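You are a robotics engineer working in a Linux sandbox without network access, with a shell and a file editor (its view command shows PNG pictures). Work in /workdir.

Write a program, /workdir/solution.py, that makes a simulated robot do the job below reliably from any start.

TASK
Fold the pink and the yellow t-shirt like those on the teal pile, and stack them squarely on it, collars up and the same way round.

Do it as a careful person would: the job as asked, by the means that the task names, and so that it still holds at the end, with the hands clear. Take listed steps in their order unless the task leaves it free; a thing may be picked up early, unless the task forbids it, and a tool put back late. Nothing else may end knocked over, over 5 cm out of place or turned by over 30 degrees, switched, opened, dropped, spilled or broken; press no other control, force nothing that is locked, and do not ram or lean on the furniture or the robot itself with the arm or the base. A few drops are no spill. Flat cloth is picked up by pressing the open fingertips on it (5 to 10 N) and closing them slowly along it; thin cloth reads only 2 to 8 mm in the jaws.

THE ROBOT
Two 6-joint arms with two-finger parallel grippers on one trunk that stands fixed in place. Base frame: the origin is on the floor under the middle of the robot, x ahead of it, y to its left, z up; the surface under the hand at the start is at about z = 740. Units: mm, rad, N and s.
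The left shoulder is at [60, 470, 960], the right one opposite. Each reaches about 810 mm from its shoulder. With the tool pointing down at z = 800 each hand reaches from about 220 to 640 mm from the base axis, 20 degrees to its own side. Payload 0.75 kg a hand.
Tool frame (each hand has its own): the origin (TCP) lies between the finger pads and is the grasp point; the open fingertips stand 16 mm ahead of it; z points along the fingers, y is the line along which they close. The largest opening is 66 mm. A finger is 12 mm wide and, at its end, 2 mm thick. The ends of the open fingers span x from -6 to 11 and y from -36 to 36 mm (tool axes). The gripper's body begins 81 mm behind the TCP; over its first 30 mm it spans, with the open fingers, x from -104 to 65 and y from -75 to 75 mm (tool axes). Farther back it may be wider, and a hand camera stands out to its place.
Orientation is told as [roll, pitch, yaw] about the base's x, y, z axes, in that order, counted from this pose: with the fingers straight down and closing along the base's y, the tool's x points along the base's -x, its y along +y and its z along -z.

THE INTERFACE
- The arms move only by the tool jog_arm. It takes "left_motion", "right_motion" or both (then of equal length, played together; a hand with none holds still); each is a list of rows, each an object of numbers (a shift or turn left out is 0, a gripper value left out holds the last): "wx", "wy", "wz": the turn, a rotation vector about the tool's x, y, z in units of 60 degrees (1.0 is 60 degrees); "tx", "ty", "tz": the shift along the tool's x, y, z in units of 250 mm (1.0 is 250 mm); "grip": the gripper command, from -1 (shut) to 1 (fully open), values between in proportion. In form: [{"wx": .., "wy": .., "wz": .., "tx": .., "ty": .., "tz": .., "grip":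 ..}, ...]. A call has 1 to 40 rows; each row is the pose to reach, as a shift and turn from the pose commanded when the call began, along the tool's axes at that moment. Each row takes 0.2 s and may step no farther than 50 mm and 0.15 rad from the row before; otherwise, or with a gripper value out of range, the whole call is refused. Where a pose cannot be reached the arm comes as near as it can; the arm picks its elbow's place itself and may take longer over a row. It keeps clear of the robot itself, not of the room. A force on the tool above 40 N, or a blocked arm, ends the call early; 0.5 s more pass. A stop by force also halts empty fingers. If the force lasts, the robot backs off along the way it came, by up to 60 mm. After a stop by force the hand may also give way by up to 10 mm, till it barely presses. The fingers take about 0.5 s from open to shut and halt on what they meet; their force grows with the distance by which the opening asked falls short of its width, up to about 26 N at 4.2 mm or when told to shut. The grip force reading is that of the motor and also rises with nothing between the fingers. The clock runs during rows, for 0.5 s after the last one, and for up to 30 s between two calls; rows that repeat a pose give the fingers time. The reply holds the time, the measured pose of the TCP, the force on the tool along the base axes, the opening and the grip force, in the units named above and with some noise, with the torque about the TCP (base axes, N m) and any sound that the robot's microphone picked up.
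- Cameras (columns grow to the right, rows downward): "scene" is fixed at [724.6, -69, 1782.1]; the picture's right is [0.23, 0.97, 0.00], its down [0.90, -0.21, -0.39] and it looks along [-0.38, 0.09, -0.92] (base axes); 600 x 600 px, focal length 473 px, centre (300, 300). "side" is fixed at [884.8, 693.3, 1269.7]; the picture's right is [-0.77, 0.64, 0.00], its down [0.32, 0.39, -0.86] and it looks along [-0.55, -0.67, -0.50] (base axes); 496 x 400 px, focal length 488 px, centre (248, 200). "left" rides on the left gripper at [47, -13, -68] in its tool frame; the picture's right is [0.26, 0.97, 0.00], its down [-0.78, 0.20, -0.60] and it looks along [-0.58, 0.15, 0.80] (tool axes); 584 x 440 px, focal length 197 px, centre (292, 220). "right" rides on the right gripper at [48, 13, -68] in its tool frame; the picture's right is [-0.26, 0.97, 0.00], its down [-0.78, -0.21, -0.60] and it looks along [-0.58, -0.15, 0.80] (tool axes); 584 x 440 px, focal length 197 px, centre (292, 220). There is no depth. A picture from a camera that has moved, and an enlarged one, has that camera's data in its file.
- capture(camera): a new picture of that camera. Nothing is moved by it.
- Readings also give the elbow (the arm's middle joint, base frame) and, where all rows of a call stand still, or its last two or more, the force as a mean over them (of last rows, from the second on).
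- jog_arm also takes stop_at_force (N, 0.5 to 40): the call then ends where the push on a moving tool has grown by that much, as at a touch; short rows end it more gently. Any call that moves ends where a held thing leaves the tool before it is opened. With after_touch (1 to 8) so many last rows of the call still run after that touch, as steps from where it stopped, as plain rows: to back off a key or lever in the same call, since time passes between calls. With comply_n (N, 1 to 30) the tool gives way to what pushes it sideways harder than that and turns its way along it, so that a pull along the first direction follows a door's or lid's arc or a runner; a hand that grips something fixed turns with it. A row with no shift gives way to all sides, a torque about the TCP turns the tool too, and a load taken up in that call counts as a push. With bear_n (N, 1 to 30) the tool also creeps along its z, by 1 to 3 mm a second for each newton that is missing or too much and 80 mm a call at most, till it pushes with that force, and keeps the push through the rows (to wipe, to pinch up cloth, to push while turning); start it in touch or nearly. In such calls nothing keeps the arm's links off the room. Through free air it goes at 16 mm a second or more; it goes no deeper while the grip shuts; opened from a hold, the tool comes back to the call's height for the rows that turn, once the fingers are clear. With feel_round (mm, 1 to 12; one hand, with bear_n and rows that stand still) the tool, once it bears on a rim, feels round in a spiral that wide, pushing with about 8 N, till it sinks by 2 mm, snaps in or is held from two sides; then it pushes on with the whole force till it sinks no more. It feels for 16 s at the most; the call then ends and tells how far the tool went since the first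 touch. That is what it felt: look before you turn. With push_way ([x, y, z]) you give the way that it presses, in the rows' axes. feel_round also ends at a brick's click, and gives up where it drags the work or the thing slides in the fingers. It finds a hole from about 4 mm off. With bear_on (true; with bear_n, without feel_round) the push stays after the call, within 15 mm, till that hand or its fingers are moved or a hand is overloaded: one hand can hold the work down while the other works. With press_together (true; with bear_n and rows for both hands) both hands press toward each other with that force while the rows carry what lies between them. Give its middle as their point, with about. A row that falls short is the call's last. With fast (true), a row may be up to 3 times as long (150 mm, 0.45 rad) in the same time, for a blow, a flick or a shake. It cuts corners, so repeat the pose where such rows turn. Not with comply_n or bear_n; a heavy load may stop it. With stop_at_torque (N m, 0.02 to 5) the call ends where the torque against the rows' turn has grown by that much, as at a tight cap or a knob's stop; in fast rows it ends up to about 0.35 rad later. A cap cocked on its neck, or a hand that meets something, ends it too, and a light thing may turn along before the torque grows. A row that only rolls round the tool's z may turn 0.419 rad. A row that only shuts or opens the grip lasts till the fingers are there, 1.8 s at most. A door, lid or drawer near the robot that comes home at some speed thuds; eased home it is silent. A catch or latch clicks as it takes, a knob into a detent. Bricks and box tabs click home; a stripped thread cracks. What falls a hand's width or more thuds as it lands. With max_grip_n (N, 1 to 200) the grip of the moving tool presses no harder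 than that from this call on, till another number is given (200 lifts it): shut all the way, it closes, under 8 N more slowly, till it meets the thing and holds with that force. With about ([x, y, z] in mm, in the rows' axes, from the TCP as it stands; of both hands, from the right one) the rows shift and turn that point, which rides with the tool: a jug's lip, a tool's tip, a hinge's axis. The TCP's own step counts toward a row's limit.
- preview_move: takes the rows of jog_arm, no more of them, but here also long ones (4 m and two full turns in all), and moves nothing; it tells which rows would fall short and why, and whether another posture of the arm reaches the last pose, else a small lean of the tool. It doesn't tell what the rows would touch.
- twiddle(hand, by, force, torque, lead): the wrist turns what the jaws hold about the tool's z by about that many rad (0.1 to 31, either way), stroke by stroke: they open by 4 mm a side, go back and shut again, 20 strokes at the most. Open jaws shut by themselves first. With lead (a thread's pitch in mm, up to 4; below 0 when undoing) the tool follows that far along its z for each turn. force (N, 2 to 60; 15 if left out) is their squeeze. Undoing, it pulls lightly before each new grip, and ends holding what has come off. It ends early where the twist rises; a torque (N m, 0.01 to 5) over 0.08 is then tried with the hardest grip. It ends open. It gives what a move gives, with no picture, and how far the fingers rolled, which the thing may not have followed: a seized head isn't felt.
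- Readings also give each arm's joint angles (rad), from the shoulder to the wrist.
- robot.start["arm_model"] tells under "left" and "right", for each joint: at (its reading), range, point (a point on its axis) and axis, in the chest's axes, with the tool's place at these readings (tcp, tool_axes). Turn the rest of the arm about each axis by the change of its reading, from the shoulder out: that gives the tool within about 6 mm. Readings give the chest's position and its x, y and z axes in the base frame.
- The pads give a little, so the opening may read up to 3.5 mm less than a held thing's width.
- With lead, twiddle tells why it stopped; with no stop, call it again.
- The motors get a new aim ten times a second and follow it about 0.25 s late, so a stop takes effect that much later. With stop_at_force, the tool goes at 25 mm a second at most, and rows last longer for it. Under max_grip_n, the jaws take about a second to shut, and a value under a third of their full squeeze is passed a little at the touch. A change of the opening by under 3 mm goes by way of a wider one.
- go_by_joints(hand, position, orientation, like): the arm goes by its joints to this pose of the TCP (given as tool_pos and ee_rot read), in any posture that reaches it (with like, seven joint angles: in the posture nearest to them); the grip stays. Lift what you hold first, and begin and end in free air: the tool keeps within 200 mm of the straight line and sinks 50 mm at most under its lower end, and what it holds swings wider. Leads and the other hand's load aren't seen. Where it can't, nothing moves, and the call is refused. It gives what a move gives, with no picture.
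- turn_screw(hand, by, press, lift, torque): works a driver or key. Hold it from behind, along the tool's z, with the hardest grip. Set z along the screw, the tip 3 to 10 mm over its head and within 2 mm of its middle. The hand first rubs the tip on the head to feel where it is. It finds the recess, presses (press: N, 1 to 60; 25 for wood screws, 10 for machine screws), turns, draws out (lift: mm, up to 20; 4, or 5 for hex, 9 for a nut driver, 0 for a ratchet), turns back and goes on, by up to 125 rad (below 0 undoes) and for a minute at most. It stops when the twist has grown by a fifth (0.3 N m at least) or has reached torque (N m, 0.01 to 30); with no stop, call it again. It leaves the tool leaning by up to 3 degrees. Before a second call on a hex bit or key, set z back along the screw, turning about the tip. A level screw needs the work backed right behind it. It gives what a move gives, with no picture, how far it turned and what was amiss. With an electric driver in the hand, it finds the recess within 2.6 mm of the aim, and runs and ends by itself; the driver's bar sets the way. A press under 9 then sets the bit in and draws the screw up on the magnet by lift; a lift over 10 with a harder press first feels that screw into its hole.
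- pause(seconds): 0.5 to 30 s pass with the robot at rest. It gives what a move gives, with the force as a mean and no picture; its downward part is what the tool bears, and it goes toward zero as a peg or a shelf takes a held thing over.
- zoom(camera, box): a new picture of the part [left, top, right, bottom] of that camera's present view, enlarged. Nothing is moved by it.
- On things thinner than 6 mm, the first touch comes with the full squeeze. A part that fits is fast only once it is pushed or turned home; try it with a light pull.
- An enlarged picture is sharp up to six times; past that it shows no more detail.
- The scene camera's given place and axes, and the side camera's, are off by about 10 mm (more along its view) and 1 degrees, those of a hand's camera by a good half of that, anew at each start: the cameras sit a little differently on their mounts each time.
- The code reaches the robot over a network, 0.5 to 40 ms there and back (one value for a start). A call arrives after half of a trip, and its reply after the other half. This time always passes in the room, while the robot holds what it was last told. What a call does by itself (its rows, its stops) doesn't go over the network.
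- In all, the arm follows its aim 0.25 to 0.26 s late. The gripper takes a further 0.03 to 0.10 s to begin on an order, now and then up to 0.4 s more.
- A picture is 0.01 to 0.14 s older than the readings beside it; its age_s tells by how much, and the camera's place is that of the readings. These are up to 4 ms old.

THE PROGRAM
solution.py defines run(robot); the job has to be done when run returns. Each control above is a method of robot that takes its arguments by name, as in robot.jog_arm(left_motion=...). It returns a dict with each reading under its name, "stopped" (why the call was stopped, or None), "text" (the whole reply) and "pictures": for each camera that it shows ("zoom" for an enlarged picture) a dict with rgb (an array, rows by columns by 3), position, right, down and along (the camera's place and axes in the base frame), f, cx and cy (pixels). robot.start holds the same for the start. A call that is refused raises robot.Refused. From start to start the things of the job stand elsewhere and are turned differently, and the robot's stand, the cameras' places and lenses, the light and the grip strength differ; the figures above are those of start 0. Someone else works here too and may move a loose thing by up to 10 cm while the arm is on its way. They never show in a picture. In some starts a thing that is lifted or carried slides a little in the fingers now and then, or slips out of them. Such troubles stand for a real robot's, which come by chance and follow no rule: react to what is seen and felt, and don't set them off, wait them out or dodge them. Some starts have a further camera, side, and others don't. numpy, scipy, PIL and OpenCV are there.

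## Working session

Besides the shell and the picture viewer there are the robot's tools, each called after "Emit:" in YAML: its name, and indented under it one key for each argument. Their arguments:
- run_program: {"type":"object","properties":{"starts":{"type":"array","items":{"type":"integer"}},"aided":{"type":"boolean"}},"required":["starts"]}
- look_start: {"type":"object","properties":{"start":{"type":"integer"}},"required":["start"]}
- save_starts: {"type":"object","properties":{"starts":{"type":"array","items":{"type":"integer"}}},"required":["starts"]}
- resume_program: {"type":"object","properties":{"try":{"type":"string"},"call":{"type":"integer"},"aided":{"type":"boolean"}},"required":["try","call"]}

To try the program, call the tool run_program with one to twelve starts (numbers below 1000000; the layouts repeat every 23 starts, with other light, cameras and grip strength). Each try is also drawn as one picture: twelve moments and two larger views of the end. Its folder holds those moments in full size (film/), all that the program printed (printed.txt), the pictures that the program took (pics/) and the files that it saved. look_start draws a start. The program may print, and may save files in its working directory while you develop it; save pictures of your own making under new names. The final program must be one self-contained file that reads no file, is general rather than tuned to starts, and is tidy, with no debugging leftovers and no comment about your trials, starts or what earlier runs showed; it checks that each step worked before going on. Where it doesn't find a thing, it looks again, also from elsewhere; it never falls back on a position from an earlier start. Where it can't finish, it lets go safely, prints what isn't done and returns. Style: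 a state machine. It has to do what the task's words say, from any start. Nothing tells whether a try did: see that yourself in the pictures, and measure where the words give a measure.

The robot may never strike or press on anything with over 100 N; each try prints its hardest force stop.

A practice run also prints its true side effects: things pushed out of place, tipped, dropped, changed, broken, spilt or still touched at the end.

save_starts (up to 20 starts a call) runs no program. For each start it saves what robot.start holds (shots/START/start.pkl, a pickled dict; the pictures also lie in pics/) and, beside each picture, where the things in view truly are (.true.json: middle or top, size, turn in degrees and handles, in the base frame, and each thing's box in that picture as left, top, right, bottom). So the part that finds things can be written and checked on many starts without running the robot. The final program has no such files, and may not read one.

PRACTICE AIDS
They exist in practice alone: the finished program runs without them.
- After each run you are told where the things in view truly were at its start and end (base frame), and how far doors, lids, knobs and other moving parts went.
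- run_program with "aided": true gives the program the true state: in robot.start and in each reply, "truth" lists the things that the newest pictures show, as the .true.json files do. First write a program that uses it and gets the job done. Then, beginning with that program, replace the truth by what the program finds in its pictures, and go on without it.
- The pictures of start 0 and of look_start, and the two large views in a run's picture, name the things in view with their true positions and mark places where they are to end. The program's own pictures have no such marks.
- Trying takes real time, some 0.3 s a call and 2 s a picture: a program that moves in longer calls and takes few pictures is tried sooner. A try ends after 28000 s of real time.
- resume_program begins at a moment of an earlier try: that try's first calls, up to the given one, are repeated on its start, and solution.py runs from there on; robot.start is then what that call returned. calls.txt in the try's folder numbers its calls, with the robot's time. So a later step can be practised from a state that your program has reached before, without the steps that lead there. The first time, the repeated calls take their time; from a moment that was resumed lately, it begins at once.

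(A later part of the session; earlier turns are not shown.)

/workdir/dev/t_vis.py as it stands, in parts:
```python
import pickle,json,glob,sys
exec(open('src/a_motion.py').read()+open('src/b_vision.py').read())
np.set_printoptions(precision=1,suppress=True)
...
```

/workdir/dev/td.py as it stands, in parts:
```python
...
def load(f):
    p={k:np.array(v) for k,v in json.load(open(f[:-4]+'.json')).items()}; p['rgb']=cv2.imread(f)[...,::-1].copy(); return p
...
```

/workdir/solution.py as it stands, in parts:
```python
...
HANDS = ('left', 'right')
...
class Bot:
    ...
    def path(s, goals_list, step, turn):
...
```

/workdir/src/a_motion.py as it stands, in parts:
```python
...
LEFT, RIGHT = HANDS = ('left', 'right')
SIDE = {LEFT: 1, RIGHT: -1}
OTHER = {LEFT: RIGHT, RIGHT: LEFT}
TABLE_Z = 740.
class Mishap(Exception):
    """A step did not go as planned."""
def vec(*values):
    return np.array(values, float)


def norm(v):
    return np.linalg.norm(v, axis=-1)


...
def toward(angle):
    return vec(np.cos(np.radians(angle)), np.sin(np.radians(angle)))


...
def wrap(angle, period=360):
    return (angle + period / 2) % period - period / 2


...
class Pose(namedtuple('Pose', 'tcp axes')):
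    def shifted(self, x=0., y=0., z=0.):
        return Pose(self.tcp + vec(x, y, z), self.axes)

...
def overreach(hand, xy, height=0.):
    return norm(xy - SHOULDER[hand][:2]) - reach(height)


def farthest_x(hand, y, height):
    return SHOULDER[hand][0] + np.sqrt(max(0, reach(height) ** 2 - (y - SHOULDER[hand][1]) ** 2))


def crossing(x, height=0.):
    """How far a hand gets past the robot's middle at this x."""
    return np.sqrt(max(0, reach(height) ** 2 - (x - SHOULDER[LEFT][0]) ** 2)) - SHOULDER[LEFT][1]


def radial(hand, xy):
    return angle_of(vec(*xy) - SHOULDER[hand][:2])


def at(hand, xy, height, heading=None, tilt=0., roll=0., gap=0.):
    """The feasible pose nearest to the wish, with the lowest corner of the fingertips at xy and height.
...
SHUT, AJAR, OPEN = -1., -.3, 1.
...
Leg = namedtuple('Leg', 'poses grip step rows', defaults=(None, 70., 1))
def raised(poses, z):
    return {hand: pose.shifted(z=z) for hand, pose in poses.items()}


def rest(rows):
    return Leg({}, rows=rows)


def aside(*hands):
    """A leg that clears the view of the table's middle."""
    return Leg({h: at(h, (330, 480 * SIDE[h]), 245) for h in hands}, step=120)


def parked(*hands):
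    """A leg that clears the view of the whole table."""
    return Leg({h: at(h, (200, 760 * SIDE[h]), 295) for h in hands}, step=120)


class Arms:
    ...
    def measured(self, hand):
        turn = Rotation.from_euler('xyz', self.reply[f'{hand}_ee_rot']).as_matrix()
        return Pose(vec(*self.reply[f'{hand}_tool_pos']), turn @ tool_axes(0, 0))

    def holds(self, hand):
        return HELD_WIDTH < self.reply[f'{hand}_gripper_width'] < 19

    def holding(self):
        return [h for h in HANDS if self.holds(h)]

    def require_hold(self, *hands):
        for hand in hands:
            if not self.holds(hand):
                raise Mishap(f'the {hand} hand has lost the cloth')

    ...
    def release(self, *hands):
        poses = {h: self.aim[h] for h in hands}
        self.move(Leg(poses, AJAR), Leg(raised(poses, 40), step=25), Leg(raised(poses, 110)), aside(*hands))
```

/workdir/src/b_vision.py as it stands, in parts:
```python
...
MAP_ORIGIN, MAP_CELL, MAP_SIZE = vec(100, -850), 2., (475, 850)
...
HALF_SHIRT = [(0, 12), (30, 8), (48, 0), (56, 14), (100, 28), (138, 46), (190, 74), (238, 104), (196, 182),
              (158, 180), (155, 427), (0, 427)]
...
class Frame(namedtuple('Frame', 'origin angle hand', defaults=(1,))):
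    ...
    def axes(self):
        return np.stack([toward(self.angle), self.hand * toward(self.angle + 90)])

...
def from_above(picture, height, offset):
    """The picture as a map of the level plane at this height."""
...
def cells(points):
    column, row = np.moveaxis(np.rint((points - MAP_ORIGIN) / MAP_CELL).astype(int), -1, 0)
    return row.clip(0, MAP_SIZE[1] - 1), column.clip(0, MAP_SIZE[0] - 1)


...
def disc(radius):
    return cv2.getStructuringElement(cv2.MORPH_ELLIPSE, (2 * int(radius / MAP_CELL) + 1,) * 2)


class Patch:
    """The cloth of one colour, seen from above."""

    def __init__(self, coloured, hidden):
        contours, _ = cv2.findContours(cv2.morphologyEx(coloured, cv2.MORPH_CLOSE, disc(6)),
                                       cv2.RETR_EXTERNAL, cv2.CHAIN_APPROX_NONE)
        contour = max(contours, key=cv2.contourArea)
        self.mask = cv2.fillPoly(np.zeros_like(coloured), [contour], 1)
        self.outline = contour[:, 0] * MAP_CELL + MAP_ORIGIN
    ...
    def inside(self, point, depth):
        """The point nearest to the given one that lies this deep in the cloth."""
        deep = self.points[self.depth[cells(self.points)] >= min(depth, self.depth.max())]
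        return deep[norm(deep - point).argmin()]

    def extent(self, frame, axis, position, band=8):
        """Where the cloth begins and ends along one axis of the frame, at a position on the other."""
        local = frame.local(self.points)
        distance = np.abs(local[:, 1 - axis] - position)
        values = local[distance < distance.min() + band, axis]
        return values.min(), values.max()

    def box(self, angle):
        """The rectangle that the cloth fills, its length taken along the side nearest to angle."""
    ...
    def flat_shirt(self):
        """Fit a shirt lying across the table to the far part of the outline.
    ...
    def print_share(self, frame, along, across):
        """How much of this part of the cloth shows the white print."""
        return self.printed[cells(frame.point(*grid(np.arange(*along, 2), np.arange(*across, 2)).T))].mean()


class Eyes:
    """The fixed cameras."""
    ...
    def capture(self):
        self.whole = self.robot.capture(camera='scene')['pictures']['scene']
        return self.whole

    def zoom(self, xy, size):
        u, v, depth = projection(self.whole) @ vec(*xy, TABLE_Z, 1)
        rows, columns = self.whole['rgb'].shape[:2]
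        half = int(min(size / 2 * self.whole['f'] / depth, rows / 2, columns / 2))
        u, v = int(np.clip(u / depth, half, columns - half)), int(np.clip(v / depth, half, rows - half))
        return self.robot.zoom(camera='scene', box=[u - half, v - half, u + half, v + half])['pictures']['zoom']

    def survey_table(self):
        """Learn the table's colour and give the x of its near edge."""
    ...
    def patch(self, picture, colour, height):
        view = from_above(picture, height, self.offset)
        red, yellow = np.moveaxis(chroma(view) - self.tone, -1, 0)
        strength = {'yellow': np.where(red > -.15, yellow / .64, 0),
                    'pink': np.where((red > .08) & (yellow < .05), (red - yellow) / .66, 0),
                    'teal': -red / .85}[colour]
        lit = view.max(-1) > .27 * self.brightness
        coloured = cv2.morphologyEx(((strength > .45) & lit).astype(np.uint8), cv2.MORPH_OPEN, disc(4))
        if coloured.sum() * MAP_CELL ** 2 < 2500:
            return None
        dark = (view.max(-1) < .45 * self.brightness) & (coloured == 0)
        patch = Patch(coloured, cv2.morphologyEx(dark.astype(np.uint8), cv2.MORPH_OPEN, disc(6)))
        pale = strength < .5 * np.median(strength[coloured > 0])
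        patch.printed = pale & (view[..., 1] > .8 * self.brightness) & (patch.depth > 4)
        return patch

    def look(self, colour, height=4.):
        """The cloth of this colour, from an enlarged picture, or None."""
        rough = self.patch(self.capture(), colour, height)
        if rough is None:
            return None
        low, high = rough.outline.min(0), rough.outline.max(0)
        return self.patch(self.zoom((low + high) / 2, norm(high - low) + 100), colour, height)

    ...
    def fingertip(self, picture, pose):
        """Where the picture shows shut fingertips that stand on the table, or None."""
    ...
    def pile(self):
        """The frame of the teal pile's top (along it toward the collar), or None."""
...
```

View /workdir/view/t.png

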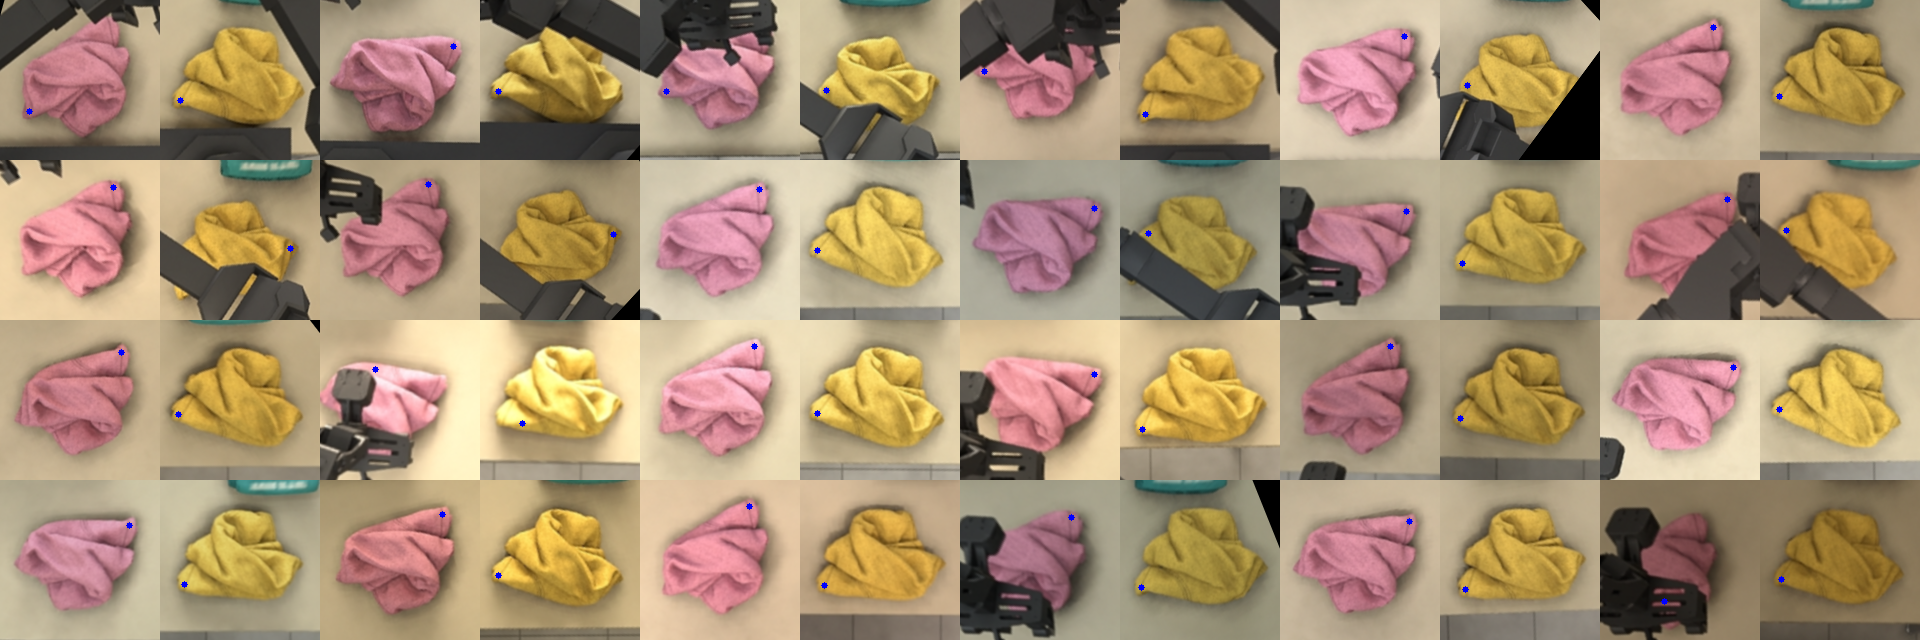

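```bash
cd /workdir; python3 - <<'E'
s=open('src/b_vision.py').read()
s=s.replace("""        coloured = cv2.morphologyEx(((strength > .45) & lit).astype(np.uint8), cv2.MORPH_OPEN, disc(4))
        if coloured.sum() * MAP_CELL ** 2 < 2500:
            return None
        dark = (view.max(-1) < .45 * self.brightness) & (coloured == 0)
        patch = Patch(coloured, cv2.morphologyEx(dark.astype(np.uint8), cv2.MORPH_OPEN, disc(6)))
        pale = strength < .5 * np.median(strength[coloured > 0])
        patch.printed = pale & (view[..., 1] > .8 * self.brightness) & (patch.depth > 4)
""","""        sure = opened((strength > .3) & lit, 8) > 0
        if sure.sum() * MAP_CELL ** 2 < 2500:
            return None
        level = min(1, np.percentile(strength[sure], 35))
        coloured = opened((strength > .45 * level) & lit, 4)
        patch = Patch(coloured, opened((view.max(-1) < .45 * self.brightness) & (coloured == 0), 6))
        patch.printed = (strength < .55 * level) & (view[..., 1] > .8 * self.brightness) & (patch.depth > 4)
""")
s=s.replace("""class Patch:""","""def opened(mask, radius):
    return cv2.morphologyEx(mask.astype(np.uint8), cv2.MORPH_OPEN, disc(radius))


class Patch:""")
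open('src/b_vision.py','w').write(s)
E
cat > src/c_job.py <<'E'
# ----------------------------------------------------------------- the job

NEAREST_X = 235.
MAX_PICKS, MAX_RETRIES = 6, 3


class Shirt:
    def __init__(self, colour):
        self.colour = colour
        self.hand = None        # the hand on whose side it is shaken out
        self.sleeve = None      # the hand that holds a sleeve while the other holds the hem
        self.span = 0.          # distance between the hands with the cloth taut
        self.collar = 0.        # direction in which the collar lies
        self.bundle = None      # its frame on the table once it is folded
        self.visits = Counter()


class Job:
    """A state machine: each state is a method that returns the next state, or None at the end."""

    def __init__(self, robot):
        self.arms, self.eyes = Arms(robot), Eyes(robot)
        self.unfolded, self.folded, self.stacked = [Shirt('pink'), Shirt('yellow')], [], []
        self.edge = self.near = 0.
        self.home = self.pile = None
        self.undone = []

    @property
    def shirt(self):
        return self.unfolded[0] if self.unfolded else self.folded[-1]

    def run(self, state):
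        failures = 0
        while state:
            try:
                state, failures = state(), 0
            except Mishap as mishap:
                print(f'{state.__name__}: {mishap}')
                failures += 1
                self.put_down()
                if self.unfolded and state != self.survey:
                    state = self.pick if failures > 1 or state in (self.trail, self.stretch, self.walk, self.spread) \
                        else state
                elif failures >= MAX_RETRIES:
                    state = None

    # ------------------------------------------------------------ helpers

    def put_down(self):
        """Lay down what the hands hold, open them and clear the table."""
        arms = self.arms
        for _ in range(MAX_RETRIES):
            try:
                held = arms.holding()
                arms.move(Leg({h: at(h, arms.aim[h].tip[:2], max(150, arms.aim[h].tip[2] - TABLE_Z))
                               for h in HANDS}), aside(*(h for h in HANDS if h not in held)))
                if held:
                    y = 110 * (len(held) - 1)
                    arms.move(Leg({h: at(h, (self.near + 150, SIDE[h] * y), 480) for h in held}),
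                              Leg({h: at(h, (self.near + 110, SIDE[h] * 150), 30) for h in held}))
                    arms.release(*held)
                return
            except Mishap as mishap:
                print(f'put_down: {mishap}')

    def see(self, shirt=None, height=4.):
        colour = (shirt or self.shirt).colour
        patch = self.eyes.look(colour, height)
        if patch is None:
            self.arms.move(parked(*(h for h in HANDS if not self.arms.holds(h))), Leg(dict(self.arms.aim)))
            patch = self.eyes.look(colour, height)
        if patch is None:
            raise Mishap(f'the {colour} shirt is not in view')
        return patch

    def pinch(self, patch, wishes, opening=.1):
        """Pinch the cloth on the table; wishes gives (point, heading, tilt) for each hand."""
        arms = self.arms
        for attempt in range(MAX_RETRIES):
            poses = {}
            for hand, (point, *posture) in wishes.items():
                point = patch.inside(point, 8 + 7 * attempt)
                if overreach(hand, point) > 25:
                    raise Mishap(f'the cloth at {point.round()} is beyond the {hand} hand')
                poses[hand] = at(hand, point - 3 * toward(radial(hand, point)), 0, *posture)
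            press = 11 + 4 * attempt
            arms.move(Leg(raised(poses, 40 if attempt else 90), opening, step=110), Leg(raised(poses, 20), rows=2),
                      Leg(raised(poses, -press), rows=2), Leg(raised(poses, -press - 1), SHUT))
            wishes = {h: wish for h, wish in wishes.items() if not arms.holds(h)}
            if not wishes:
                return
        arms.release(*{*poses, *arms.holding()})
        raise Mishap('the fingers did not catch the cloth')

    def lay(self, ends, hang, landing=None, end_height=6.):
        """Let the hanging shirt touch down far out and draw it toward the robot until the hands are at ends."""
        def both(x, height, step=70.):
            return Leg({h: at(h, (min(x(h), farthest_x(h, ends[h][1], height(h))), ends[h][1]), height(h))
                        for h in HANDS}, step=step)

        out = min(min(ends[h][0] + hang[h] + 70, farthest_x(h, ends[h][1], hang[h] + 45)) for h in HANDS)
        out = min(out, landing or out)
        extra = {h: hang[h] - min(hang.values()) for h in HANDS}
        self.arms.move(both(lambda h: out - 80, lambda h: hang[h]), both(lambda h: out, lambda h: hang[h] + 45),
                       rest(3), both(lambda h: out - 45, lambda h: hang[h] + 5, 50),
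                       both(lambda h: ends[h][0] + 55 + extra[h], lambda h: end_height + 69 + extra[h], 55),
                       Leg({h: at(h, ends[h], end_height, -25 * SIDE[h]) for h in HANDS}, step=40))
        self.arms.require_hold(*HANDS)

    def slide(self, hand, start, goal, height, heading):
        """Press the open fingertips on a thing and draw it along; gives how far the hand went."""
        def pose(xy, z):
            return {hand: at(hand, xy, max(z, height + 25), heading, 25).shifted(z=min(0, z - height - 25))}

        arms = self.arms
        arms.move(Leg(pose(start, height + 125), OPEN, step=110), Leg(pose(start, height + 55), rows=2),
                  Leg(pose(start, height), rows=3))
        began = arms.measured(hand).tip[:2]
        arms.move(*(Leg(pose(xy, height), step=30) for xy in np.linspace(start, goal, 4)[1:]))
        goal = goal + np.clip(goal - start - (arms.measured(hand).tip[:2] - began), -45, 45)
        arms.move(Leg(pose(goal, height), step=30))
        went = arms.measured(hand).tip[:2] - began
        arms.move(Leg(pose(began + went, height + 45), rows=2), Leg(pose(began + went, height + 140)), parked(hand))
        return went

    # ------------------------------------------------------------ getting ready

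    def survey(self):
        """Find the table's edge, match the camera to the hands, and find the pile and the shirts."""
        arms, eyes = self.arms, self.eyes
        arms.move(parked(*HANDS))
        eyes.offset = vec(0, 0)
        edge = eyes.survey_table()
        poses = {h: at(h, (np.clip(edge + 130, 400, 560), 85 * SIDE[h]), 0, -60 * SIDE[h], 38) for h in HANDS}
        arms.move(Leg(raised(poses, 100), SHUT, step=120), Leg(raised(poses, 20), rows=2),
                  Leg(raised(poses, -5), rows=2))
        picture = eyes.zoom(np.mean([pose.tip[:2] for pose in poses.values()], 0), 330)
        seen = {h: eyes.fingertip(picture, arms.measured(h)) for h in HANDS}
        offsets = [arms.measured(h).tip[:2] - seen[h] for h in HANDS if seen[h] is not None]
        if offsets:
            eyes.offset = np.mean(offsets, 0)
        arms.move(Leg(raised(poses, 110)), parked(*HANDS))
        self.edge = edge + eyes.offset[0]
        self.near = max(self.edge, 250)
        self.home = eyes.pile()
        self.unfolded.sort(key=lambda shirt: -self.see(shirt).middle[1])
        self.unfolded[0].hand, self.unfolded[1].hand = HANDS
        return self.make_room

    def make_room(self):
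        """Slide the waiting shirt outward, off the part of the table that folding needs."""
        waiting = self.unfolded[1]
        patch, side = self.see(waiting, 15), SIDE[waiting.hand]
        lack = np.interp(self.near, [300, 440], [320, 390]) - (side * patch.outline[:, 1]).min()
        if lack > 20:
            start = patch.middle - vec(0, 30 * side)
            self.slide(waiting.hand, start, start + vec(0, side * lack), -12, 0)
        return self.pick

    # ------------------------------------------------------------ shaking out

    def pick(self):
        """Pinch the tip of cloth that sticks out most."""
        shirt = self.shirt
        shirt.visits = Counter(pick=shirt.visits['pick'] + 1)
        if shirt.visits['pick'] > MAX_PICKS:
            return None
        patch = self.see(height=8)
        outline = patch.edges[patch.edges[:, 0] > max(self.edge, 205)]
        outline = outline[overreach(shirt.hand, outline) < 0]
        if not len(outline):
            raise Mishap('no part of the shirt is in reach')
        tip = outline[norm(outline - patch.middle).argmax()]
        self.pinch(patch, {shirt.hand: (patch.inside(tip, 14),)}, .4)
        return self.trail

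    def trail(self):
        """Hang the shirt from one hand, trail it on the table and pinch its far end with the other."""
        arms = self.arms
        hand = arms.holding()[0]
        other, side = OTHER[hand], SIDE[hand]
        x = np.clip(self.edge + 140, 335, 545)
        y = -side * np.interp(x, [335, 545], [40, 75])
        end = (max(x, self.edge + 140), y + 440 * side)
        arms.move(Leg({hand: at(hand, arms.aim[hand].tip[:2], max(200, arms.aim[hand].tip[2] - TABLE_Z)),
                       **aside(other).poses}),
                  Leg({hand: at(hand, (x - 30, y + 200 * side), 520)}, step=90), Leg({hand: at(hand, (x, y), 515)}),
                  rest(3), Leg({hand: at(hand, (x, y + 60 * side), 435)}, step=50),
                  Leg({hand: at(hand, end, 35, -45 * side, 20)}, step=60))
        arms.require_hold(hand)
        patch = self.see(height=8)
        outline = patch.edges[(patch.edges[:, 0] > max(self.edge, 205)) & (overreach(other, patch.edges) < 15)]
        if not len(outline):
            raise Mishap('the trailing end is out of reach')
        tip = outline[norm(outline - arms.aim[hand].tip[:2]).argmax()]
        self.pinch(patch, {other: (patch.inside(tip, 11),)}, .25)
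        self.shirt.sleeve = hand
        return self.stretch

    def stretch(self):
        """Draw the hands apart until the cloth is taut; the span tells whether they hold one side of it."""
        arms, shirt = self.arms, self.shirt
        asked, lift = 290, [Leg(raised(arms.aim, 90))]
        while True:
            arms.move(*lift, Leg({h: at(h, (self.near / 2 + 350, SIDE[h] * asked / 2), 360, -30 * SIDE[h], 50)
                                  for h in HANDS}, rows=2, step=80), rest(1))
            if len(arms.holding()) == 1:
                return self.trail
            arms.require_hold(*HANDS)
            shirt.span = norm(arms.measured(LEFT).tip - arms.measured(RIGHT).tip)
            if asked - shirt.span > 20 or asked > 500:
                return self.spread if shirt.span < 355 else self.walk
            asked, lift = max(asked + 15, shirt.span + 58), []

    def walk(self):
        """Lay the shirt to one side and move that side's hand to the far tip beyond the other hand."""
        arms, shirt = self.arms, self.shirt
        shirt.visits['walk'] += 1
        if shirt.visits['walk'] > MAX_RETRIES:
            raise Mishap('no side of the shirt was found')
        hand, keeper, side = shirt.hand, OTHER[shirt.hand], SIDE[shirt.hand]
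        far = np.clip(self.edge + 265, 480, 640)
        inner = side * max(-150, 20 - crossing(far)) - 65 * side
        x = max(far - 290, NEAREST_X)
        ends = {keeper: vec(x, inner), hand: vec(max(x, self.edge + 10), inner + side * (shirt.span - 15))}
        self.lay(ends, dict.fromkeys(HANDS, 330), far + 60, 15 + x - (far - 290))
        arms.move(Leg({hand: arms.aim[hand]}, AJAR), Leg({hand: arms.aim[hand].shifted(z=90)}, step=40), parked(hand))
        patch = self.see()
        outline = patch.edges[patch.edges[:, 0] > x + 100]
        if not len(outline):
            raise Mishap('the shirt did not lie out')
        tip, opposite = (outline[(outline @ vec(1, lean * side)).argmax()] for lean in (-.7, .7))
        shirt.sleeve = keeper if norm(tip - opposite) > 270 else hand
        self.pinch(patch, {hand: (patch.inside(tip, 12),)}, .2)
        return self.stretch

    def spread(self):
        """Lay the shirt across the table from a sleeve and the hem corner below it."""
        shirt = self.shirt
        extra = {h: np.interp(shirt.span, [260, 330], [35, 65]) * (h == shirt.sleeve) for h in HANDS}
        x, y = min(self.near + 60, 410), -45 * SIDE[shirt.sleeve]
        self.lay({h: vec(x - extra[h], y + SIDE[h] * (.48 * shirt.span - 4)) for h in HANDS},
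                 {h: 365 + extra[h] for h in HANDS}, end_height=14)
        self.arms.release(*HANDS)
        return self.first_side

    # ------------------------------------------------------------ folding

    def turn_over(self, patch, frame, across, end):
        """Pinch hem and shoulder on the far side, lift the shirt and lay it down on its other face."""
        shoulder = frame.point(np.clip(patch.extent(frame, 0, across[0])[0], 15, 70) + 11, across[0])
        hem = frame.point(np.clip(patch.extent(frame, 0, across[1])[1], 390, 445) - 11, across[1])
        points = dict(zip(HANDS, sorted((hem, shoulder), key=lambda point: -point[1])))
        self.pinch(patch, {h: (points[h], radial(h, points[h]) / 3) for h in HANDS})
        self.arms.move(Leg(raised(self.arms.aim, 60)))
        self.arms.require_hold(*HANDS)
        self.lay({h: end + vec(0, SIDE[h] * (norm(hem - shoulder) / 2 - 9)) for h in HANDS},
                 dict.fromkeys(HANDS, across[1] + 225))
        self.arms.release(*HANDS)

    def first_side(self):
        """Turn the shirt over until it lies flat and face up, then once more with one side folded in."""
        shirt, patch = self.shirt, self.see()
        frame, match = patch.flat_shirt()
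        shirt.visits['turn'] += 1
        if match < .5 or patch.area < 70000 or shirt.visits['turn'] > 4:
            return self.pick
        if match < .75 or patch.print_share(frame, (75, 215), (-25, 60)) < .02:
            self.turn_over(patch, frame, (125, 142), vec(min(self.near + 25, 410), 20 * toward(frame.angle)[1]))
            return self.first_side
        hem_y = np.interp(self.near, [300, 440], [180, 95])
        self.turn_over(patch, frame, (108, 106), vec(min(self.near + 45, 445), (hem_y - 185) * toward(frame.angle)[1]))
        return self.second_side

    def second_side(self):
        """Fold the far side and its sleeve in."""
        patch = self.see()
        frame, match = patch.flat_shirt()
        folds = [patch.extent(frame, 1, down)[0] for down in (70, 220, 380)]
        if match < .7 or min(folds) < -125 or max(folds) > -60:
            return self.first_side
        local = frame.local(patch.outline)
        cuff = patch.outline[np.where(np.abs(local[:, 0] - 120) < 55, local[:, 1], 0).argmax()]
        sleeve = patch.inside(cuff, 18)
        hem = frame.point(np.clip(patch.extent(frame, 0, 138)[1], 390, 445) - 14, 140)
        starts = dict(zip(HANDS, sorted((hem, sleeve), key=lambda point: -point[1])))
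        for h in HANDS:
            starts[h][0] = min(starts[h][0], farthest_x(h, starts[h][1], 0) + 3)
        self.pinch(patch, {h: (starts[h],) for h in HANDS})
        ways = {h: 2 * (frame.local(starts[h])[1] - 100) for h in HANDS}
        self.arms.move(*(Leg({h: at(h, starts[h] - frame.axes[1] * ways[h] * (2 * k + 1 - np.cos(np.pi * k)) / 4,
                                    .4 * ways[h] * np.sin(np.pi * k) + 12 * k) for h in HANDS}, step=45)
                         for k in np.linspace(0, 1, 9)[1:]))
        self.arms.release(*HANDS)
        self.shirt.collar = frame.angle + 180
        return self.halve

    def halve(self):
        """Fold the hem over onto the shoulders."""
        arms, shirt, patch = self.arms, self.shirt, self.see(height=8)
        frame, length, width = patch.box(shirt.collar + 180)
        if not (370 < length < 470 and 150 < width < 220):
            return self.pick
        far = LEFT if frame.axes[0, 1] > 0 else RIGHT
        near, side = OTHER[far], SIDE[far]
        frame = frame._replace(hand=-side)
        low, high = patch.extent(frame, 1, length / 2 - 25)
        across = {near: low + 18, far: high - 18}
        posture = {near: (75 * side, 46), far: (-70 * side, 30)}
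        corners = {h: frame.point(patch.extent(frame, 0, across[h])[1] - 16, across[h]) for h in HANDS}
        self.pinch(patch, {h: (corners[h], *posture[h]) for h in HANDS}, .3)

        def hem_at(along, height):
            return Leg({h: at(h, frame.point(along, .92 * across[h]), height, *posture[h]) for h in HANDS}, step=45)

        drawn = (min(195, crossing(corners[near][0], 230) - 5) - side * frame.origin[1])
        arms.move(Leg(raised(arms.aim, 50)), hem_at(drawn - 15, 150), hem_at(drawn, 230))
        arms.require_hold(*HANDS)
        collar = np.percentile(frame.local(self.see().outline)[:, 0], 1)
        arms.move(*(hem_at(collar + 235 - 165 * np.sin(a), 180 * np.cos(a) + 20 * np.sin(a))
                    for a in np.radians([0, 20, 40, 60, 75, 90])))
        arms.require_hold(*HANDS)
        arms.release(*HANDS)
        return self.swing

    def swing(self):
        """Turn the folded shirt with two fingertips until its open end faces the robot."""
        shirt, patch = self.shirt, self.see(height=12)
        frame, length, width = patch.box(shirt.collar)
        if not (170 < length < 255 and 150 < width < 225):
            return self.pick
        shirt.collar, shirt.bundle = frame.angle, frame
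        turn = wrap(180 - frame.angle)
        shirt.visits['swing'] += 1
        if abs(turn) < 10 or shirt.visits['swing'] > MAX_RETRIES:
            return self.set_aside
        turn *= 1.07
        goal, first = vec(self.bundle_x(), 0), frame.angle + 45 + 90 * round((45 - turn / 2 - frame.angle) / 90)

        def tips(k, height):
            centre = frame.origin + k * (goal - frame.origin)
            return {h: at(h, centre + 78 * SIDE[h] * toward(first + k * turn), 0, -70 * SIDE[h], 38).shifted(z=height)
                    for h in HANDS}

        self.arms.move(Leg(tips(0, 90), SHUT, step=110), Leg(tips(0, 35)), Leg(tips(0, -8), rows=2),
                       *(Leg(tips(k, -8), step=30) for k in np.linspace(0, 1, 7)[1:]), Leg(tips(1, 90)),
                       aside(*HANDS))
        shirt.collar += turn / 1.07
        return self.swing

    def bundle_x(self):
        return min(self.near + 120, max(self.edge + 85, 520))

    def set_aside(self):
        """Slide the first folded shirt out of the way of the second."""
        shirt = self.shirt
        if len(self.unfolded) > 1:
            goal = vec(max(self.bundle_x(), self.edge + 115), 440 * SIDE[shirt.hand])
            went = self.slide(shirt.hand, shirt.bundle.origin, goal, -12, -20 * SIDE[shirt.hand])
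            shirt.bundle = shirt.bundle._replace(origin=shirt.bundle.origin + went)
        self.folded.append(self.unfolded.pop(0))
        return self.pick if self.unfolded else None


def run(robot):
    job = Job(robot)
    job.run(job.survey)
E
cat > dev/shim.py <<'E'


# ===== dev shim
import pickle, glob, time, traceback, functools
np.set_printoptions(precision=0, suppress=True, linewidth=200)
def log(*a):
    with open('log.txt', 'a') as f: print(*a, file=f)
class Proxy:
    def __init__(s, r): s.r, s.n, s.start, s.Refused, s.t, s.truth = r, 0, r.start, r.Refused, 0, None
    def __getattr__(s, k):
        def f(**kw):
            o = getattr(s.r, k)(**kw); s.n += 1; s.t = o.get('t', s.t); s.truth = o.get('truth') or s.truth; return o
        return f
G = {'state': '', 'hist': [], 'k': 0}
def _wrap(cls, name, after):
    f = getattr(cls, name)
    @functools.wraps(f)
    def g(s, *a, **k):
        o = f(s, *a, **k); after(s, o, *a, **k); return o
    setattr(cls, name, g)
_move = Arms.move
def move(s, *legs):
    try: _move(s, *legs)
    finally:
        L = s.reply; ex = [l for l in L['text'].split('\n') if not l.startswith(('t:', 'left_', 'right_', 'chest')) and 'joints allow' not in l]
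        log(f"  mv#{s.robot.n} t{L['t']}", *[f"{h[0]}:{s.measured(h).tip-vec(0,0,740)} e{s.measured(h).tcp-s.aim[h].tcp} Fz{L[h+'_contact_force'][2]:.0f} w{L[h+'_gripper_width']}" for h in HANDS], L['stopped'] or '', (ex, [L[h+'_joint angles'] for h in HANDS]) if ex else '')
Arms.move = move
def _save(s, o, picture, colour, height):
    G['view'] = (picture, height, s.offset, o)
_wrap(Eyes, 'patch', _save)
def _look(s, o, colour, height=4.):
    if o is None: return
    G['k'] += 1; G['name'] = f"v{G['k']:02d}_{s.robot.n}_{G['state']}"; p, h, off, _ = G['view']
    G['im'] = from_above(p, h, off)[..., ::-1].copy(); G['mid'] = (o.outline.min(0) + o.outline.max(0)) / 2; _flush()
    pickle.dump(dict(picture={k: v for k, v in p.items() if k != 'rgb'}, png=cv2.imencode('.png', p['rgb'])[1], height=h, offset=off, tone=s.tone, brightness=s.brightness, colour=colour), open(G['name'] + '.pkl', 'wb'))
def _flush():
    r, c = cells(G['mid']); im = np.pad(G['im'], ((170, 170), (170, 170), (0, 0)))
    cv2.imwrite(G['name'] + '.jpg', im[r:r + 340, c:c + 340].transpose(1, 0, 2)[::-1, ::-1])
def _px(p): return tuple(int(v) for v in cells(p)[::-1])
def _poly(P): cv2.polylines(G['im'], [np.array([_px(p) for p in P])], True, (255, 0, 0), 1); _flush()
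_wrap(Eyes, 'look', _look)
def _fs(s, o):
    log('  fit', o[0].point(213, 0), f'{o[0].angle:.0f} match {o[1]:.2f} area {s.area:.0f} print {s.print_share(o[0], (75, 215), (-25, 60)):.3f} near', [round(s.extent(o[0], 1, d)[0]) for d in (70, 220, 380)])
    _poly([o[0].point(b, a) for a, b in HALF_SHIRT])
_wrap(Patch, 'flat_shirt', _fs)
def _bx(s, o, a):
    log('  box', o.frame.origin, f'{o.frame.angle:.0f} {o.length:.0f}x{o.width:.0f} ext', np.ptp(o.frame.local(s.outline), axis=0)); _poly([o.frame.point(i * o.length / 2, j * o.width / 2) for i, j in ((1, 1), (1, -1), (-1, -1), (-1, 1))])
_wrap(Patch, 'box', _bx)
_wrap(Eyes, 'pile', lambda s, o, *a: o and (log('  pile', o.origin, round(o.angle, 1)), _poly([o.point(i * 106, j * 90) for i, j in ((1, 1), (1, -1), (-1, -1), (-1, 1))])))
_wrap(Eyes, 'fingertip', lambda s, o, p, pose: log('  tip', None if o is None else pose.tip[:2] - o, f'z {pose.tip[2]-740:.1f}'))
_pinch = Job.pinch
def pinch(s, patch, wishes, *a, **k):
    for w in wishes.values(): cv2.circle(G['im'], _px(w[0]), 4, (255, 0, 0), -1)
    _flush(); log('  pinch', {h: w[0] for h, w in wishes.items()}); return _pinch(s, patch, wishes, *a, **k)
Job.pinch = pinch
def _state(name):
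    f = getattr(Job, name)
    @functools.wraps(f)
    def g(s):
        r = s.arms.robot; G['state'] = name; log(f'STATE {name} call {r.n} t {r.t} edge {s.edge:.0f}')
        d = {k: v for k, v in vars(s).items() if k not in ('arms', 'eyes')}
        G['hist'].append(dict(n=r.n, t=s.arms.reply['t'], k=G['k'], state=name, job=enc(d), aim=enc(s.arms.aim), eyes={k: v for k, v in vars(s.eyes).items() if k not in ('robot', 'whole')}, pos=[s.arms.reply[h + '_tool_pos'] for h in HANDS]))
        pickle.dump(G['hist'], open('state.pkl', 'wb'))
        if STOP(s, name): return None
        return f(s)
    setattr(Job, name, g)
def enc(o):
    if isinstance(o, Shirt): return ('@Shirt', enc(vars(o)))
    if isinstance(o, (Pose, Frame, Box)): return ('@' + type(o).__name__, [enc(v) for v in o])
    if type(o) is dict: return {k: enc(v) for k, v in o.items()}
    return [enc(v) for v in o] if type(o) is list else o
def dec(o):
    if type(o) is tuple and isinstance(o[0], str) and o[0][0] == '@':
        if o[0] != '@Shirt': return globals()[o[0][1:]](*dec(o[1]))
        s = Shirt(''); vars(s).update(dec(o[1])); return s
    if type(o) is dict: return {k: dec(v) for k, v in o.items()}
    return [dec(v) for v in o] if type(o) is list else o
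STOP = lambda job, name: False
SETUP = lambda job: None
def run(robot):
    try:
        for n, f in list(vars(Job).items()):
            if callable(f) and f.__code__.co_argcount == 1 and n not in ('put_down', 'bundle_x', 'report') and not n.startswith('_'): _state(n)
        r = Proxy(robot); resumed = 'left_tool_pos' not in r.start or r.start['t'] > 1
        if resumed: r.start = {**robot.pause(seconds=.5), 'pictures': robot.capture(camera='scene')['pictures']}
        job = Job(r); state = 'survey'
        if resumed:
            H = [h for f in sorted(glob.glob('/workdir/runs/*/state.pkl')) for h in pickle.load(open(f, 'rb'))]
            h = min(H, key=lambda h: round(abs(h['t'] + .6 - r.start['t']) + norm(np.array(h['pos']) - [r.start[k + '_tool_pos'] for k in HANDS]).sum(), 1))
            vars(job).update(dec(h['job'])); job.arms.aim = dec(h['aim']); vars(job.eyes).update(h['eyes']); state = h['state']; r.n = h['n'] + 2; G['k'] = h['k']
        job.run(getattr(job, SETUP(job) or state)); log('END', r.t)
    except Exception as e:
        log(traceback.format_exc()); print('EXC', e)
E
cat > dev/b.sh <<'E'
#!/bin/bash
# build dev solution: src + shim + stdin
cd /workdir; cat src/a_motion.py src/b_vision.py src/c_job.py dev/shim.py - > solution.py; python3 -m py_compile solution.py
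E
cat > dev/g.py <<'E'
"""g.py W COLS dirs... : tiles v*.jpg (env F regex filter, N max per dir, C crop px, ROW=1 one row per dir)"""
import sys,glob,os,re,cv2,numpy as np
w,cols=int(sys.argv[1]),int(sys.argv[2]); ims=[]; E=os.environ; c=int(E.get('C',0))
for d in sys.argv[3:]:
    fs=[f for f in sorted(glob.glob(d+'/v*.jpg')) if re.search(E.get('F','.'),os.path.basename(f))]
    n=int(E.get('N',99)); fs=fs[int(E.get('K',0)):]; fs=fs[:n] if n>0 else fs[n:]
    for f in fs:
        im=cv2.imread(f); im=cv2.resize(im[c:340-c,c:340-c],(w,w),interpolation=cv2.INTER_AREA if w<340-2*c else cv2.INTER_CUBIC)
        cv2.putText(im,d.split('start')[-1]+' '+os.path.basename(f)[4:-4],(2,12),0,.42,(0,0,200),1); ims.append(im)
    if 'N' in E: ims+=[np.zeros((w,w,3),np.uint8)]*(abs(n)-len(fs))
ims+=[np.zeros((w,w,3),np.uint8)]*(-len(ims)%cols)
cv2.imwrite('/workdir/view/t.png',np.vstack([np.hstack(ims[i:i+cols]) for i in range(0,len(ims),cols)]))
E
chmod +x dev/b.sh
dev/b.sh <<'E'
def STOP(job,name):
    if name=='make_room' and int(job.edge)%2: job.unfolded.reverse()
    return name=='first_side' and job.see().flat_shirt() or job.arms.robot.t>90
E
```

```text
(no output)
```

Emit:
run_program:
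  starts: [15,8,3,1]

```text
start 15: the program ran to its end; ended at 93 s after 57 calls; force stops 2, the hardest at 40 N; side effects: pink shirt is still touched; picture: runs/051_start15/film.png
truly, at the start (base frame, mm): pink t-shirt middle [441.0, 371.0, 766.0], its own corners (two of the hem, then the upper outer ends) [[460.0, 367.0, 741.0], [418.0, 419.0, 741.0], [392.0, 452.0, 745.0], [516.0, 306.0, 741.0]], the middle of its top edge [426.0, 485.0, 741.0], 24% lying open; yellow t-shirt middle [434.0, -359.0, 766.0], its own corners (two of the hem, then the upper outer ends) [[421.0, -346.0, 741.0], [427.0, -413.0, 741.0], [432.0, -454.0, 745.0], [406.0, -264.0, 741.0]], the middle of its top edge [386.0, -463.0, 741.0], 24% lying open
truly, at the end (base frame, mm): pink t-shirt middle [452.0, -38.0, 766.0], its own corners (two of the hem, then the upper outer ends) [[420.0, -65.0, 777.0], [363.0, -113.0, 768.0], [539.0, -23.0, 741.0], [522.0, 84.0, 744.0]], the middle of its top edge [387.0, -4.0, 742.0], 25% lying open; yellow t-shirt middle [443.0, -354.0, 759.0], its own corners (two of the hem, then the upper outer ends) [[427.0, -341.0, 741.0], [442.0, -409.0, 741.0], [446.0, -451.0, 745.0], [410.0, -256.0, 741.0]], the middle of its top edge [392.0, -468.0, 742.0], 26% lying open; folded teal t-shirt middle [695.0, -445.0, 771.0], turned -89.0 degrees; folded teal t-shirt middle [705.0, -441.0, 750.0], turned -91.0 degrees
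make_room: a move ended early: stopped in row 10 (left hand): the force on the tool passed its limit at 40 N (the readings are from after the stop); the commanded pose is now the measured one
make_room: a move ended early: stopped in row 7 (right hand): the force on the tool passed its limit at 40 N (the readings are from after the stop); the commanded pose is now the measured one
walk: the shirt did not lie out

start 8: the program ran to its end; ended at 66 s after 54 calls; force stops 8, the hardest at 47 N; side effects: none; picture: runs/051_start8/film.png
truly, at the start (base frame, mm): pink t-shirt middle [318.0, 405.0, 766.0], its own corners (two of the hem, then the upper outer ends) [[334.0, 395.0, 741.0], [314.0, 458.0, 741.0], [301.0, 498.0, 745.0], [366.0, 318.0, 741.0]], the middle of its top edge [344.0, 517.0, 741.0], 24% lying open; yellow t-shirt middle [283.0, -391.0, 766.0], its own corners (two of the hem, then the upper outer ends) [[271.0, -377.0, 741.0], [271.0, -444.0, 741.0], [271.0, -486.0, 745.0], [264.0, -294.0, 741.0]], the middle of its top edge [224.0, -490.0, 741.0], 24% lying open; laundry basket middle [670.0, 550.0, 775.0], turned -85.0 degrees
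truly, at the end (base frame, mm): pink t-shirt middle [324.0, 442.0, 770.0], its own corners (two of the hem, then the upper outer ends) [[349.0, 394.0, 741.0], [320.0, 461.0, 741.0], [305.0, 503.0, 747.0], [361.0, 436.0, 780.0]], the middle of its top edge [356.0, 493.0, 743.0], 18% lying open; yellow t-shirt middle [283.0, -392.0, 761.0], its own corners (two of the hem, then the upper outer ends) [[266.0, -378.0, 741.0], [269.0, -446.0, 741.0], [269.0, -488.0, 745.0], [265.0, -294.0, 741.0]], the middle of its top edge [224.0, -495.0, 741.0], 25% lying open; folded teal t-shirt middle [545.0, -394.0, 771.0], turned -89.0 degrees; folded teal t-shirt middle [555.0, -390.0, 750.0], turned -91.0 degrees; laundry basket middle [670.0, 550.0, 775.0], turned -85.0 degrees
make_room: a move ended early: stopped in row 9 (left hand): the force on the tool passed its limit at 46 N (the readings are from after the stop); the commanded pose is now the measured one
make_room: a move ended early: stopped in row 7 (right hand): the force on the tool passed its limit at 47 N (the readings are from after the stop); the commanded pose is now the measured one
pick: a move ended early: stopped in row 6 (left hand): the force on the tool passed its limit at 40 N (the readings are from after the stop); the commanded pose is now the measured one
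pick: a move ended early: stopped in row 6 (left hand): the force on the tool passed its limit at 46 N (the readings are from after the stop); the commanded pose is now the measured one
pick: a move ended early: stopped in row 6 (left hand): the force on the tool passed its limit at 44 N (the readings are from after the stop); the commanded pose is now the measured one
pick: a move ended early: stopped in row 6 (left hand): the force on the tool passed its limit at 40 N (the readings are from after the stop); the commanded pose is now the measured one
pick: a move ended early: stopped in row 6 (left hand): the force on the tool passed its limit at 47 N (the readings are from after the stop); the commanded pose is now the measured one
pick: a move ended early: stopped in row 6 (left hand): the force on the tool passed its limit at 44 N (the readings are from after the stop); the commanded pose is now the measured one

start 3: the program ran to its end; ended at 103 s after 62 calls; force stops 0; side effects: none; picture: runs/051_start3/film.png
truly, at the start (base frame, mm): pink t-shirt middle [630.0, 354.0, 766.0], its own corners (two of the hem, then the upper outer ends) [[646.0, 345.0, 741.0], [621.0, 407.0, 741.0], [605.0, 446.0, 745.0], [684.0, 271.0, 741.0]], the middle of its top edge [647.0, 468.0, 741.0], 24% lying open; yellow t-shirt middle [550.0, -397.0, 766.0], its own corners (two of the hem, then the upper outer ends) [[535.0, -386.0, 741.0], [550.0, -451.0, 741.0], [561.0, -492.0, 745.0], [508.0, -307.0, 741.0]], the middle of its top edge [516.0, -507.0, 741.0], 24% lying open
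truly, at the end (base frame, mm): pink t-shirt middle [593.0, -57.0, 766.0], its own corners (two of the hem, then the upper outer ends) [[498.0, -27.0, 742.0], [568.0, -56.0, 755.0], [550.0, -211.0, 752.0], [624.0, 4.0, 741.0]], the middle of its top edge [534.0, -50.0, 760.0], 22% lying open; yellow t-shirt middle [553.0, -524.0, 761.0], its own corners (two of the hem, then the upper outer ends) [[533.0, -514.0, 741.0], [551.0, -580.0, 741.0], [561.0, -621.0, 746.0], [512.0, -420.0, 741.0]], the middle of its top edge [519.0, -639.0, 741.0], 25% lying open
walk: the shirt did not lie out
walk: the cloth at [652.  -8.] is beyond the left hand

start 1: the program ran to its end; ended at 54 s after 34 calls; force stops 0; side effects: none; picture: runs/051_start1/film.png
truly, at the start (base frame, mm): pink t-shirt middle [484.0, 434.0, 766.0], its own corners (two of the hem, then the upper outer ends) [[498.0, 422.0, 741.0], [487.0, 488.0, 741.0], [480.0, 529.0, 745.0], [519.0, 342.0, 741.0]], the middle of its top edge [525.0, 542.0, 741.0], 24% lying open; yellow t-shirt middle [427.0, -356.0, 766.0], its own corners (two of the hem, then the upper outer ends) [[413.0, -344.0, 741.0], [424.0, -410.0, 741.0], [431.0, -451.0, 745.0], [392.0, -264.0, 741.0]], the middle of its top edge [386.0, -464.0, 741.0], 24% lying open
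truly, at the end (base frame, mm): pink t-shirt middle [484.0, 434.0, 766.0], its own corners (two of the hem, then the upper outer ends) [[498.0, 422.0, 741.0], [487.0, 488.0, 741.0], [480.0, 529.0, 745.0], [519.0, 342.0, 741.0]], the middle of its top edge [525.0, 542.0, 741.0], 24% lying open; yellow t-shirt middle [491.0, -17.0, 750.0], its own corners (two of the hem, then the upper outer ends) [[632.0, -186.0, 742.0], [342.0, -205.0, 753.0], [347.0, 129.0, 743.0], [653.0, 51.0, 741.0]], the middle of its top edge [550.0, 55.0, 761.0], 66% lying open
```

```bash
cd /workdir; for d in runs/051*; do echo $d; grep -v "mv#" $d/log.txt | cut -c1-200 | tr '\n' ';'; echo; done; N=7 python3 dev/g.py 250 7 runs/051*
```

```text
runs/051_start1
STATE survey call 0 t 0 edge 0;  tip [-11.   0.] z 5.3;  tip [-19. -13.] z 3.1;  pile [ 687. -330.] -1.2;STATE make_room call 11 t 7.9 edge 303;STATE pick call 13 t 7.9 edge 303;  pinch {'right': array([ 374., -272.])};STATE trail call 16 t 12.2 edge 303;  pinch {'left': array([390., -32.])};STATE stretch call 20 t 22.0 edge 303;STATE walk call 23 t 26.5 edge 303;  pinch {'right': array([538.,  74.])};STATE stretch call 28 t 43.0 edge 303;STATE spread call 30 t 46.4 edge 303;STATE first_side call 32 t 54.1 edge 303;  fit [ 466. -109.] -79 match 0.42 area 92852 print 0.000 near [-114, -144, 56];END 54.1;
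runs/051_start15
STATE survey call 0 t 0 edge 0;  tip None z 2.1;  tip [-17.   2.] z 3.5;  pile [ 669. -439.] 1.9;STATE make_room call 11 t 7.5 edge 273;STATE make_room call 15 t 13.5 edge 273;STATE pick call 19 t 18.0 edge 273;  pinch {'left': array([552., 296.])};STATE trail call 22 t 20.9 edge 273;  pinch {'right': array([292.,  88.])};STATE stretch call 26 t 30.3 edge 273;STATE walk call 29 t 35.0 edge 273;  pinch {'left': array([558.,  -6.])};STATE stretch call 34 t 46.8 edge 273;STATE walk call 37 t 51.3 edge 273;  pinch {'left': array([586.,  -4.])};STATE stretch call 42 t 62.5 edge 273;STATE walk call 46 t 68.2 edge 273;STATE pick call 53 t 87.4 edge 273;  pinch {'left': array([502.,  94.])};STATE trail call 57 t 93.0 edge 273;END 93.0;
runs/051_start3
STATE survey call 0 t 0 edge 0;  tip [16.  5.] z 3.7;  tip [-10.   9.] z 1.0;  pile [ 859. -372.] 4.1;STATE make_room call 11 t 7.6 edge 451;STATE pick call 17 t 16.0 edge 451;  pinch {'left': array([696., 270.])};STATE trail call 20 t 20.3 edge 451;  pinch {'right': array([550.,   6.])};STATE stretch call 25 t 32.1 edge 451;STATE walk call 29 t 37.6 edge 451;STATE pick call 36 t 52.4 edge 451;  pinch {'left': array([666.,  48.])};STATE trail call 39 t 55.9 edge 451;  pinch {'right': array([540.,  24.])};STATE stretch call 44 t 67.3 edge 451;STATE walk call 47 t 71.7 edge 451;  pinch {'left': array([644.,  96.])};STATE stretch call 52 t 83.0 edge 451;STATE walk call 55 t 87.4 edge 451;  pinch {'left': array([652.,  -8.])};STATE pick call 62 t 102.6 edge 451;END 102.6;
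runs/051_start8
STATE survey call 0 t 0 edge 0;  tip [25. 13.] z 0.4;  tip [-11.   5.] z 7.3;  pile [ 561. -396.] -0.8;STATE make_room call 11 t 7.7 edge 219;STATE make_room call 15 t 13.0 edge 219;STATE pick call 19 t 17.3 edge 219;  pinch {'left': array([422., 308.])};STATE pick call 25 t 25.7 edge 219;  pinch {'left': array([472., 520.])};STATE pick call 33 t 40.1 edge 219;  pinch {'left': array([432., 526.])};STATE pick call 38 t 46.3 edge 219;  pinch {'left': array([432., 526.])};STATE pick call 43 t 51.7 edge 219;  pinch {'left': array([432., 526.])};STATE pick call 49 t 60.1 edge 219;  pinch {'left': array([432., 526.])};STATE pick call 54 t 65.8 edge 219;END 65.8;
```

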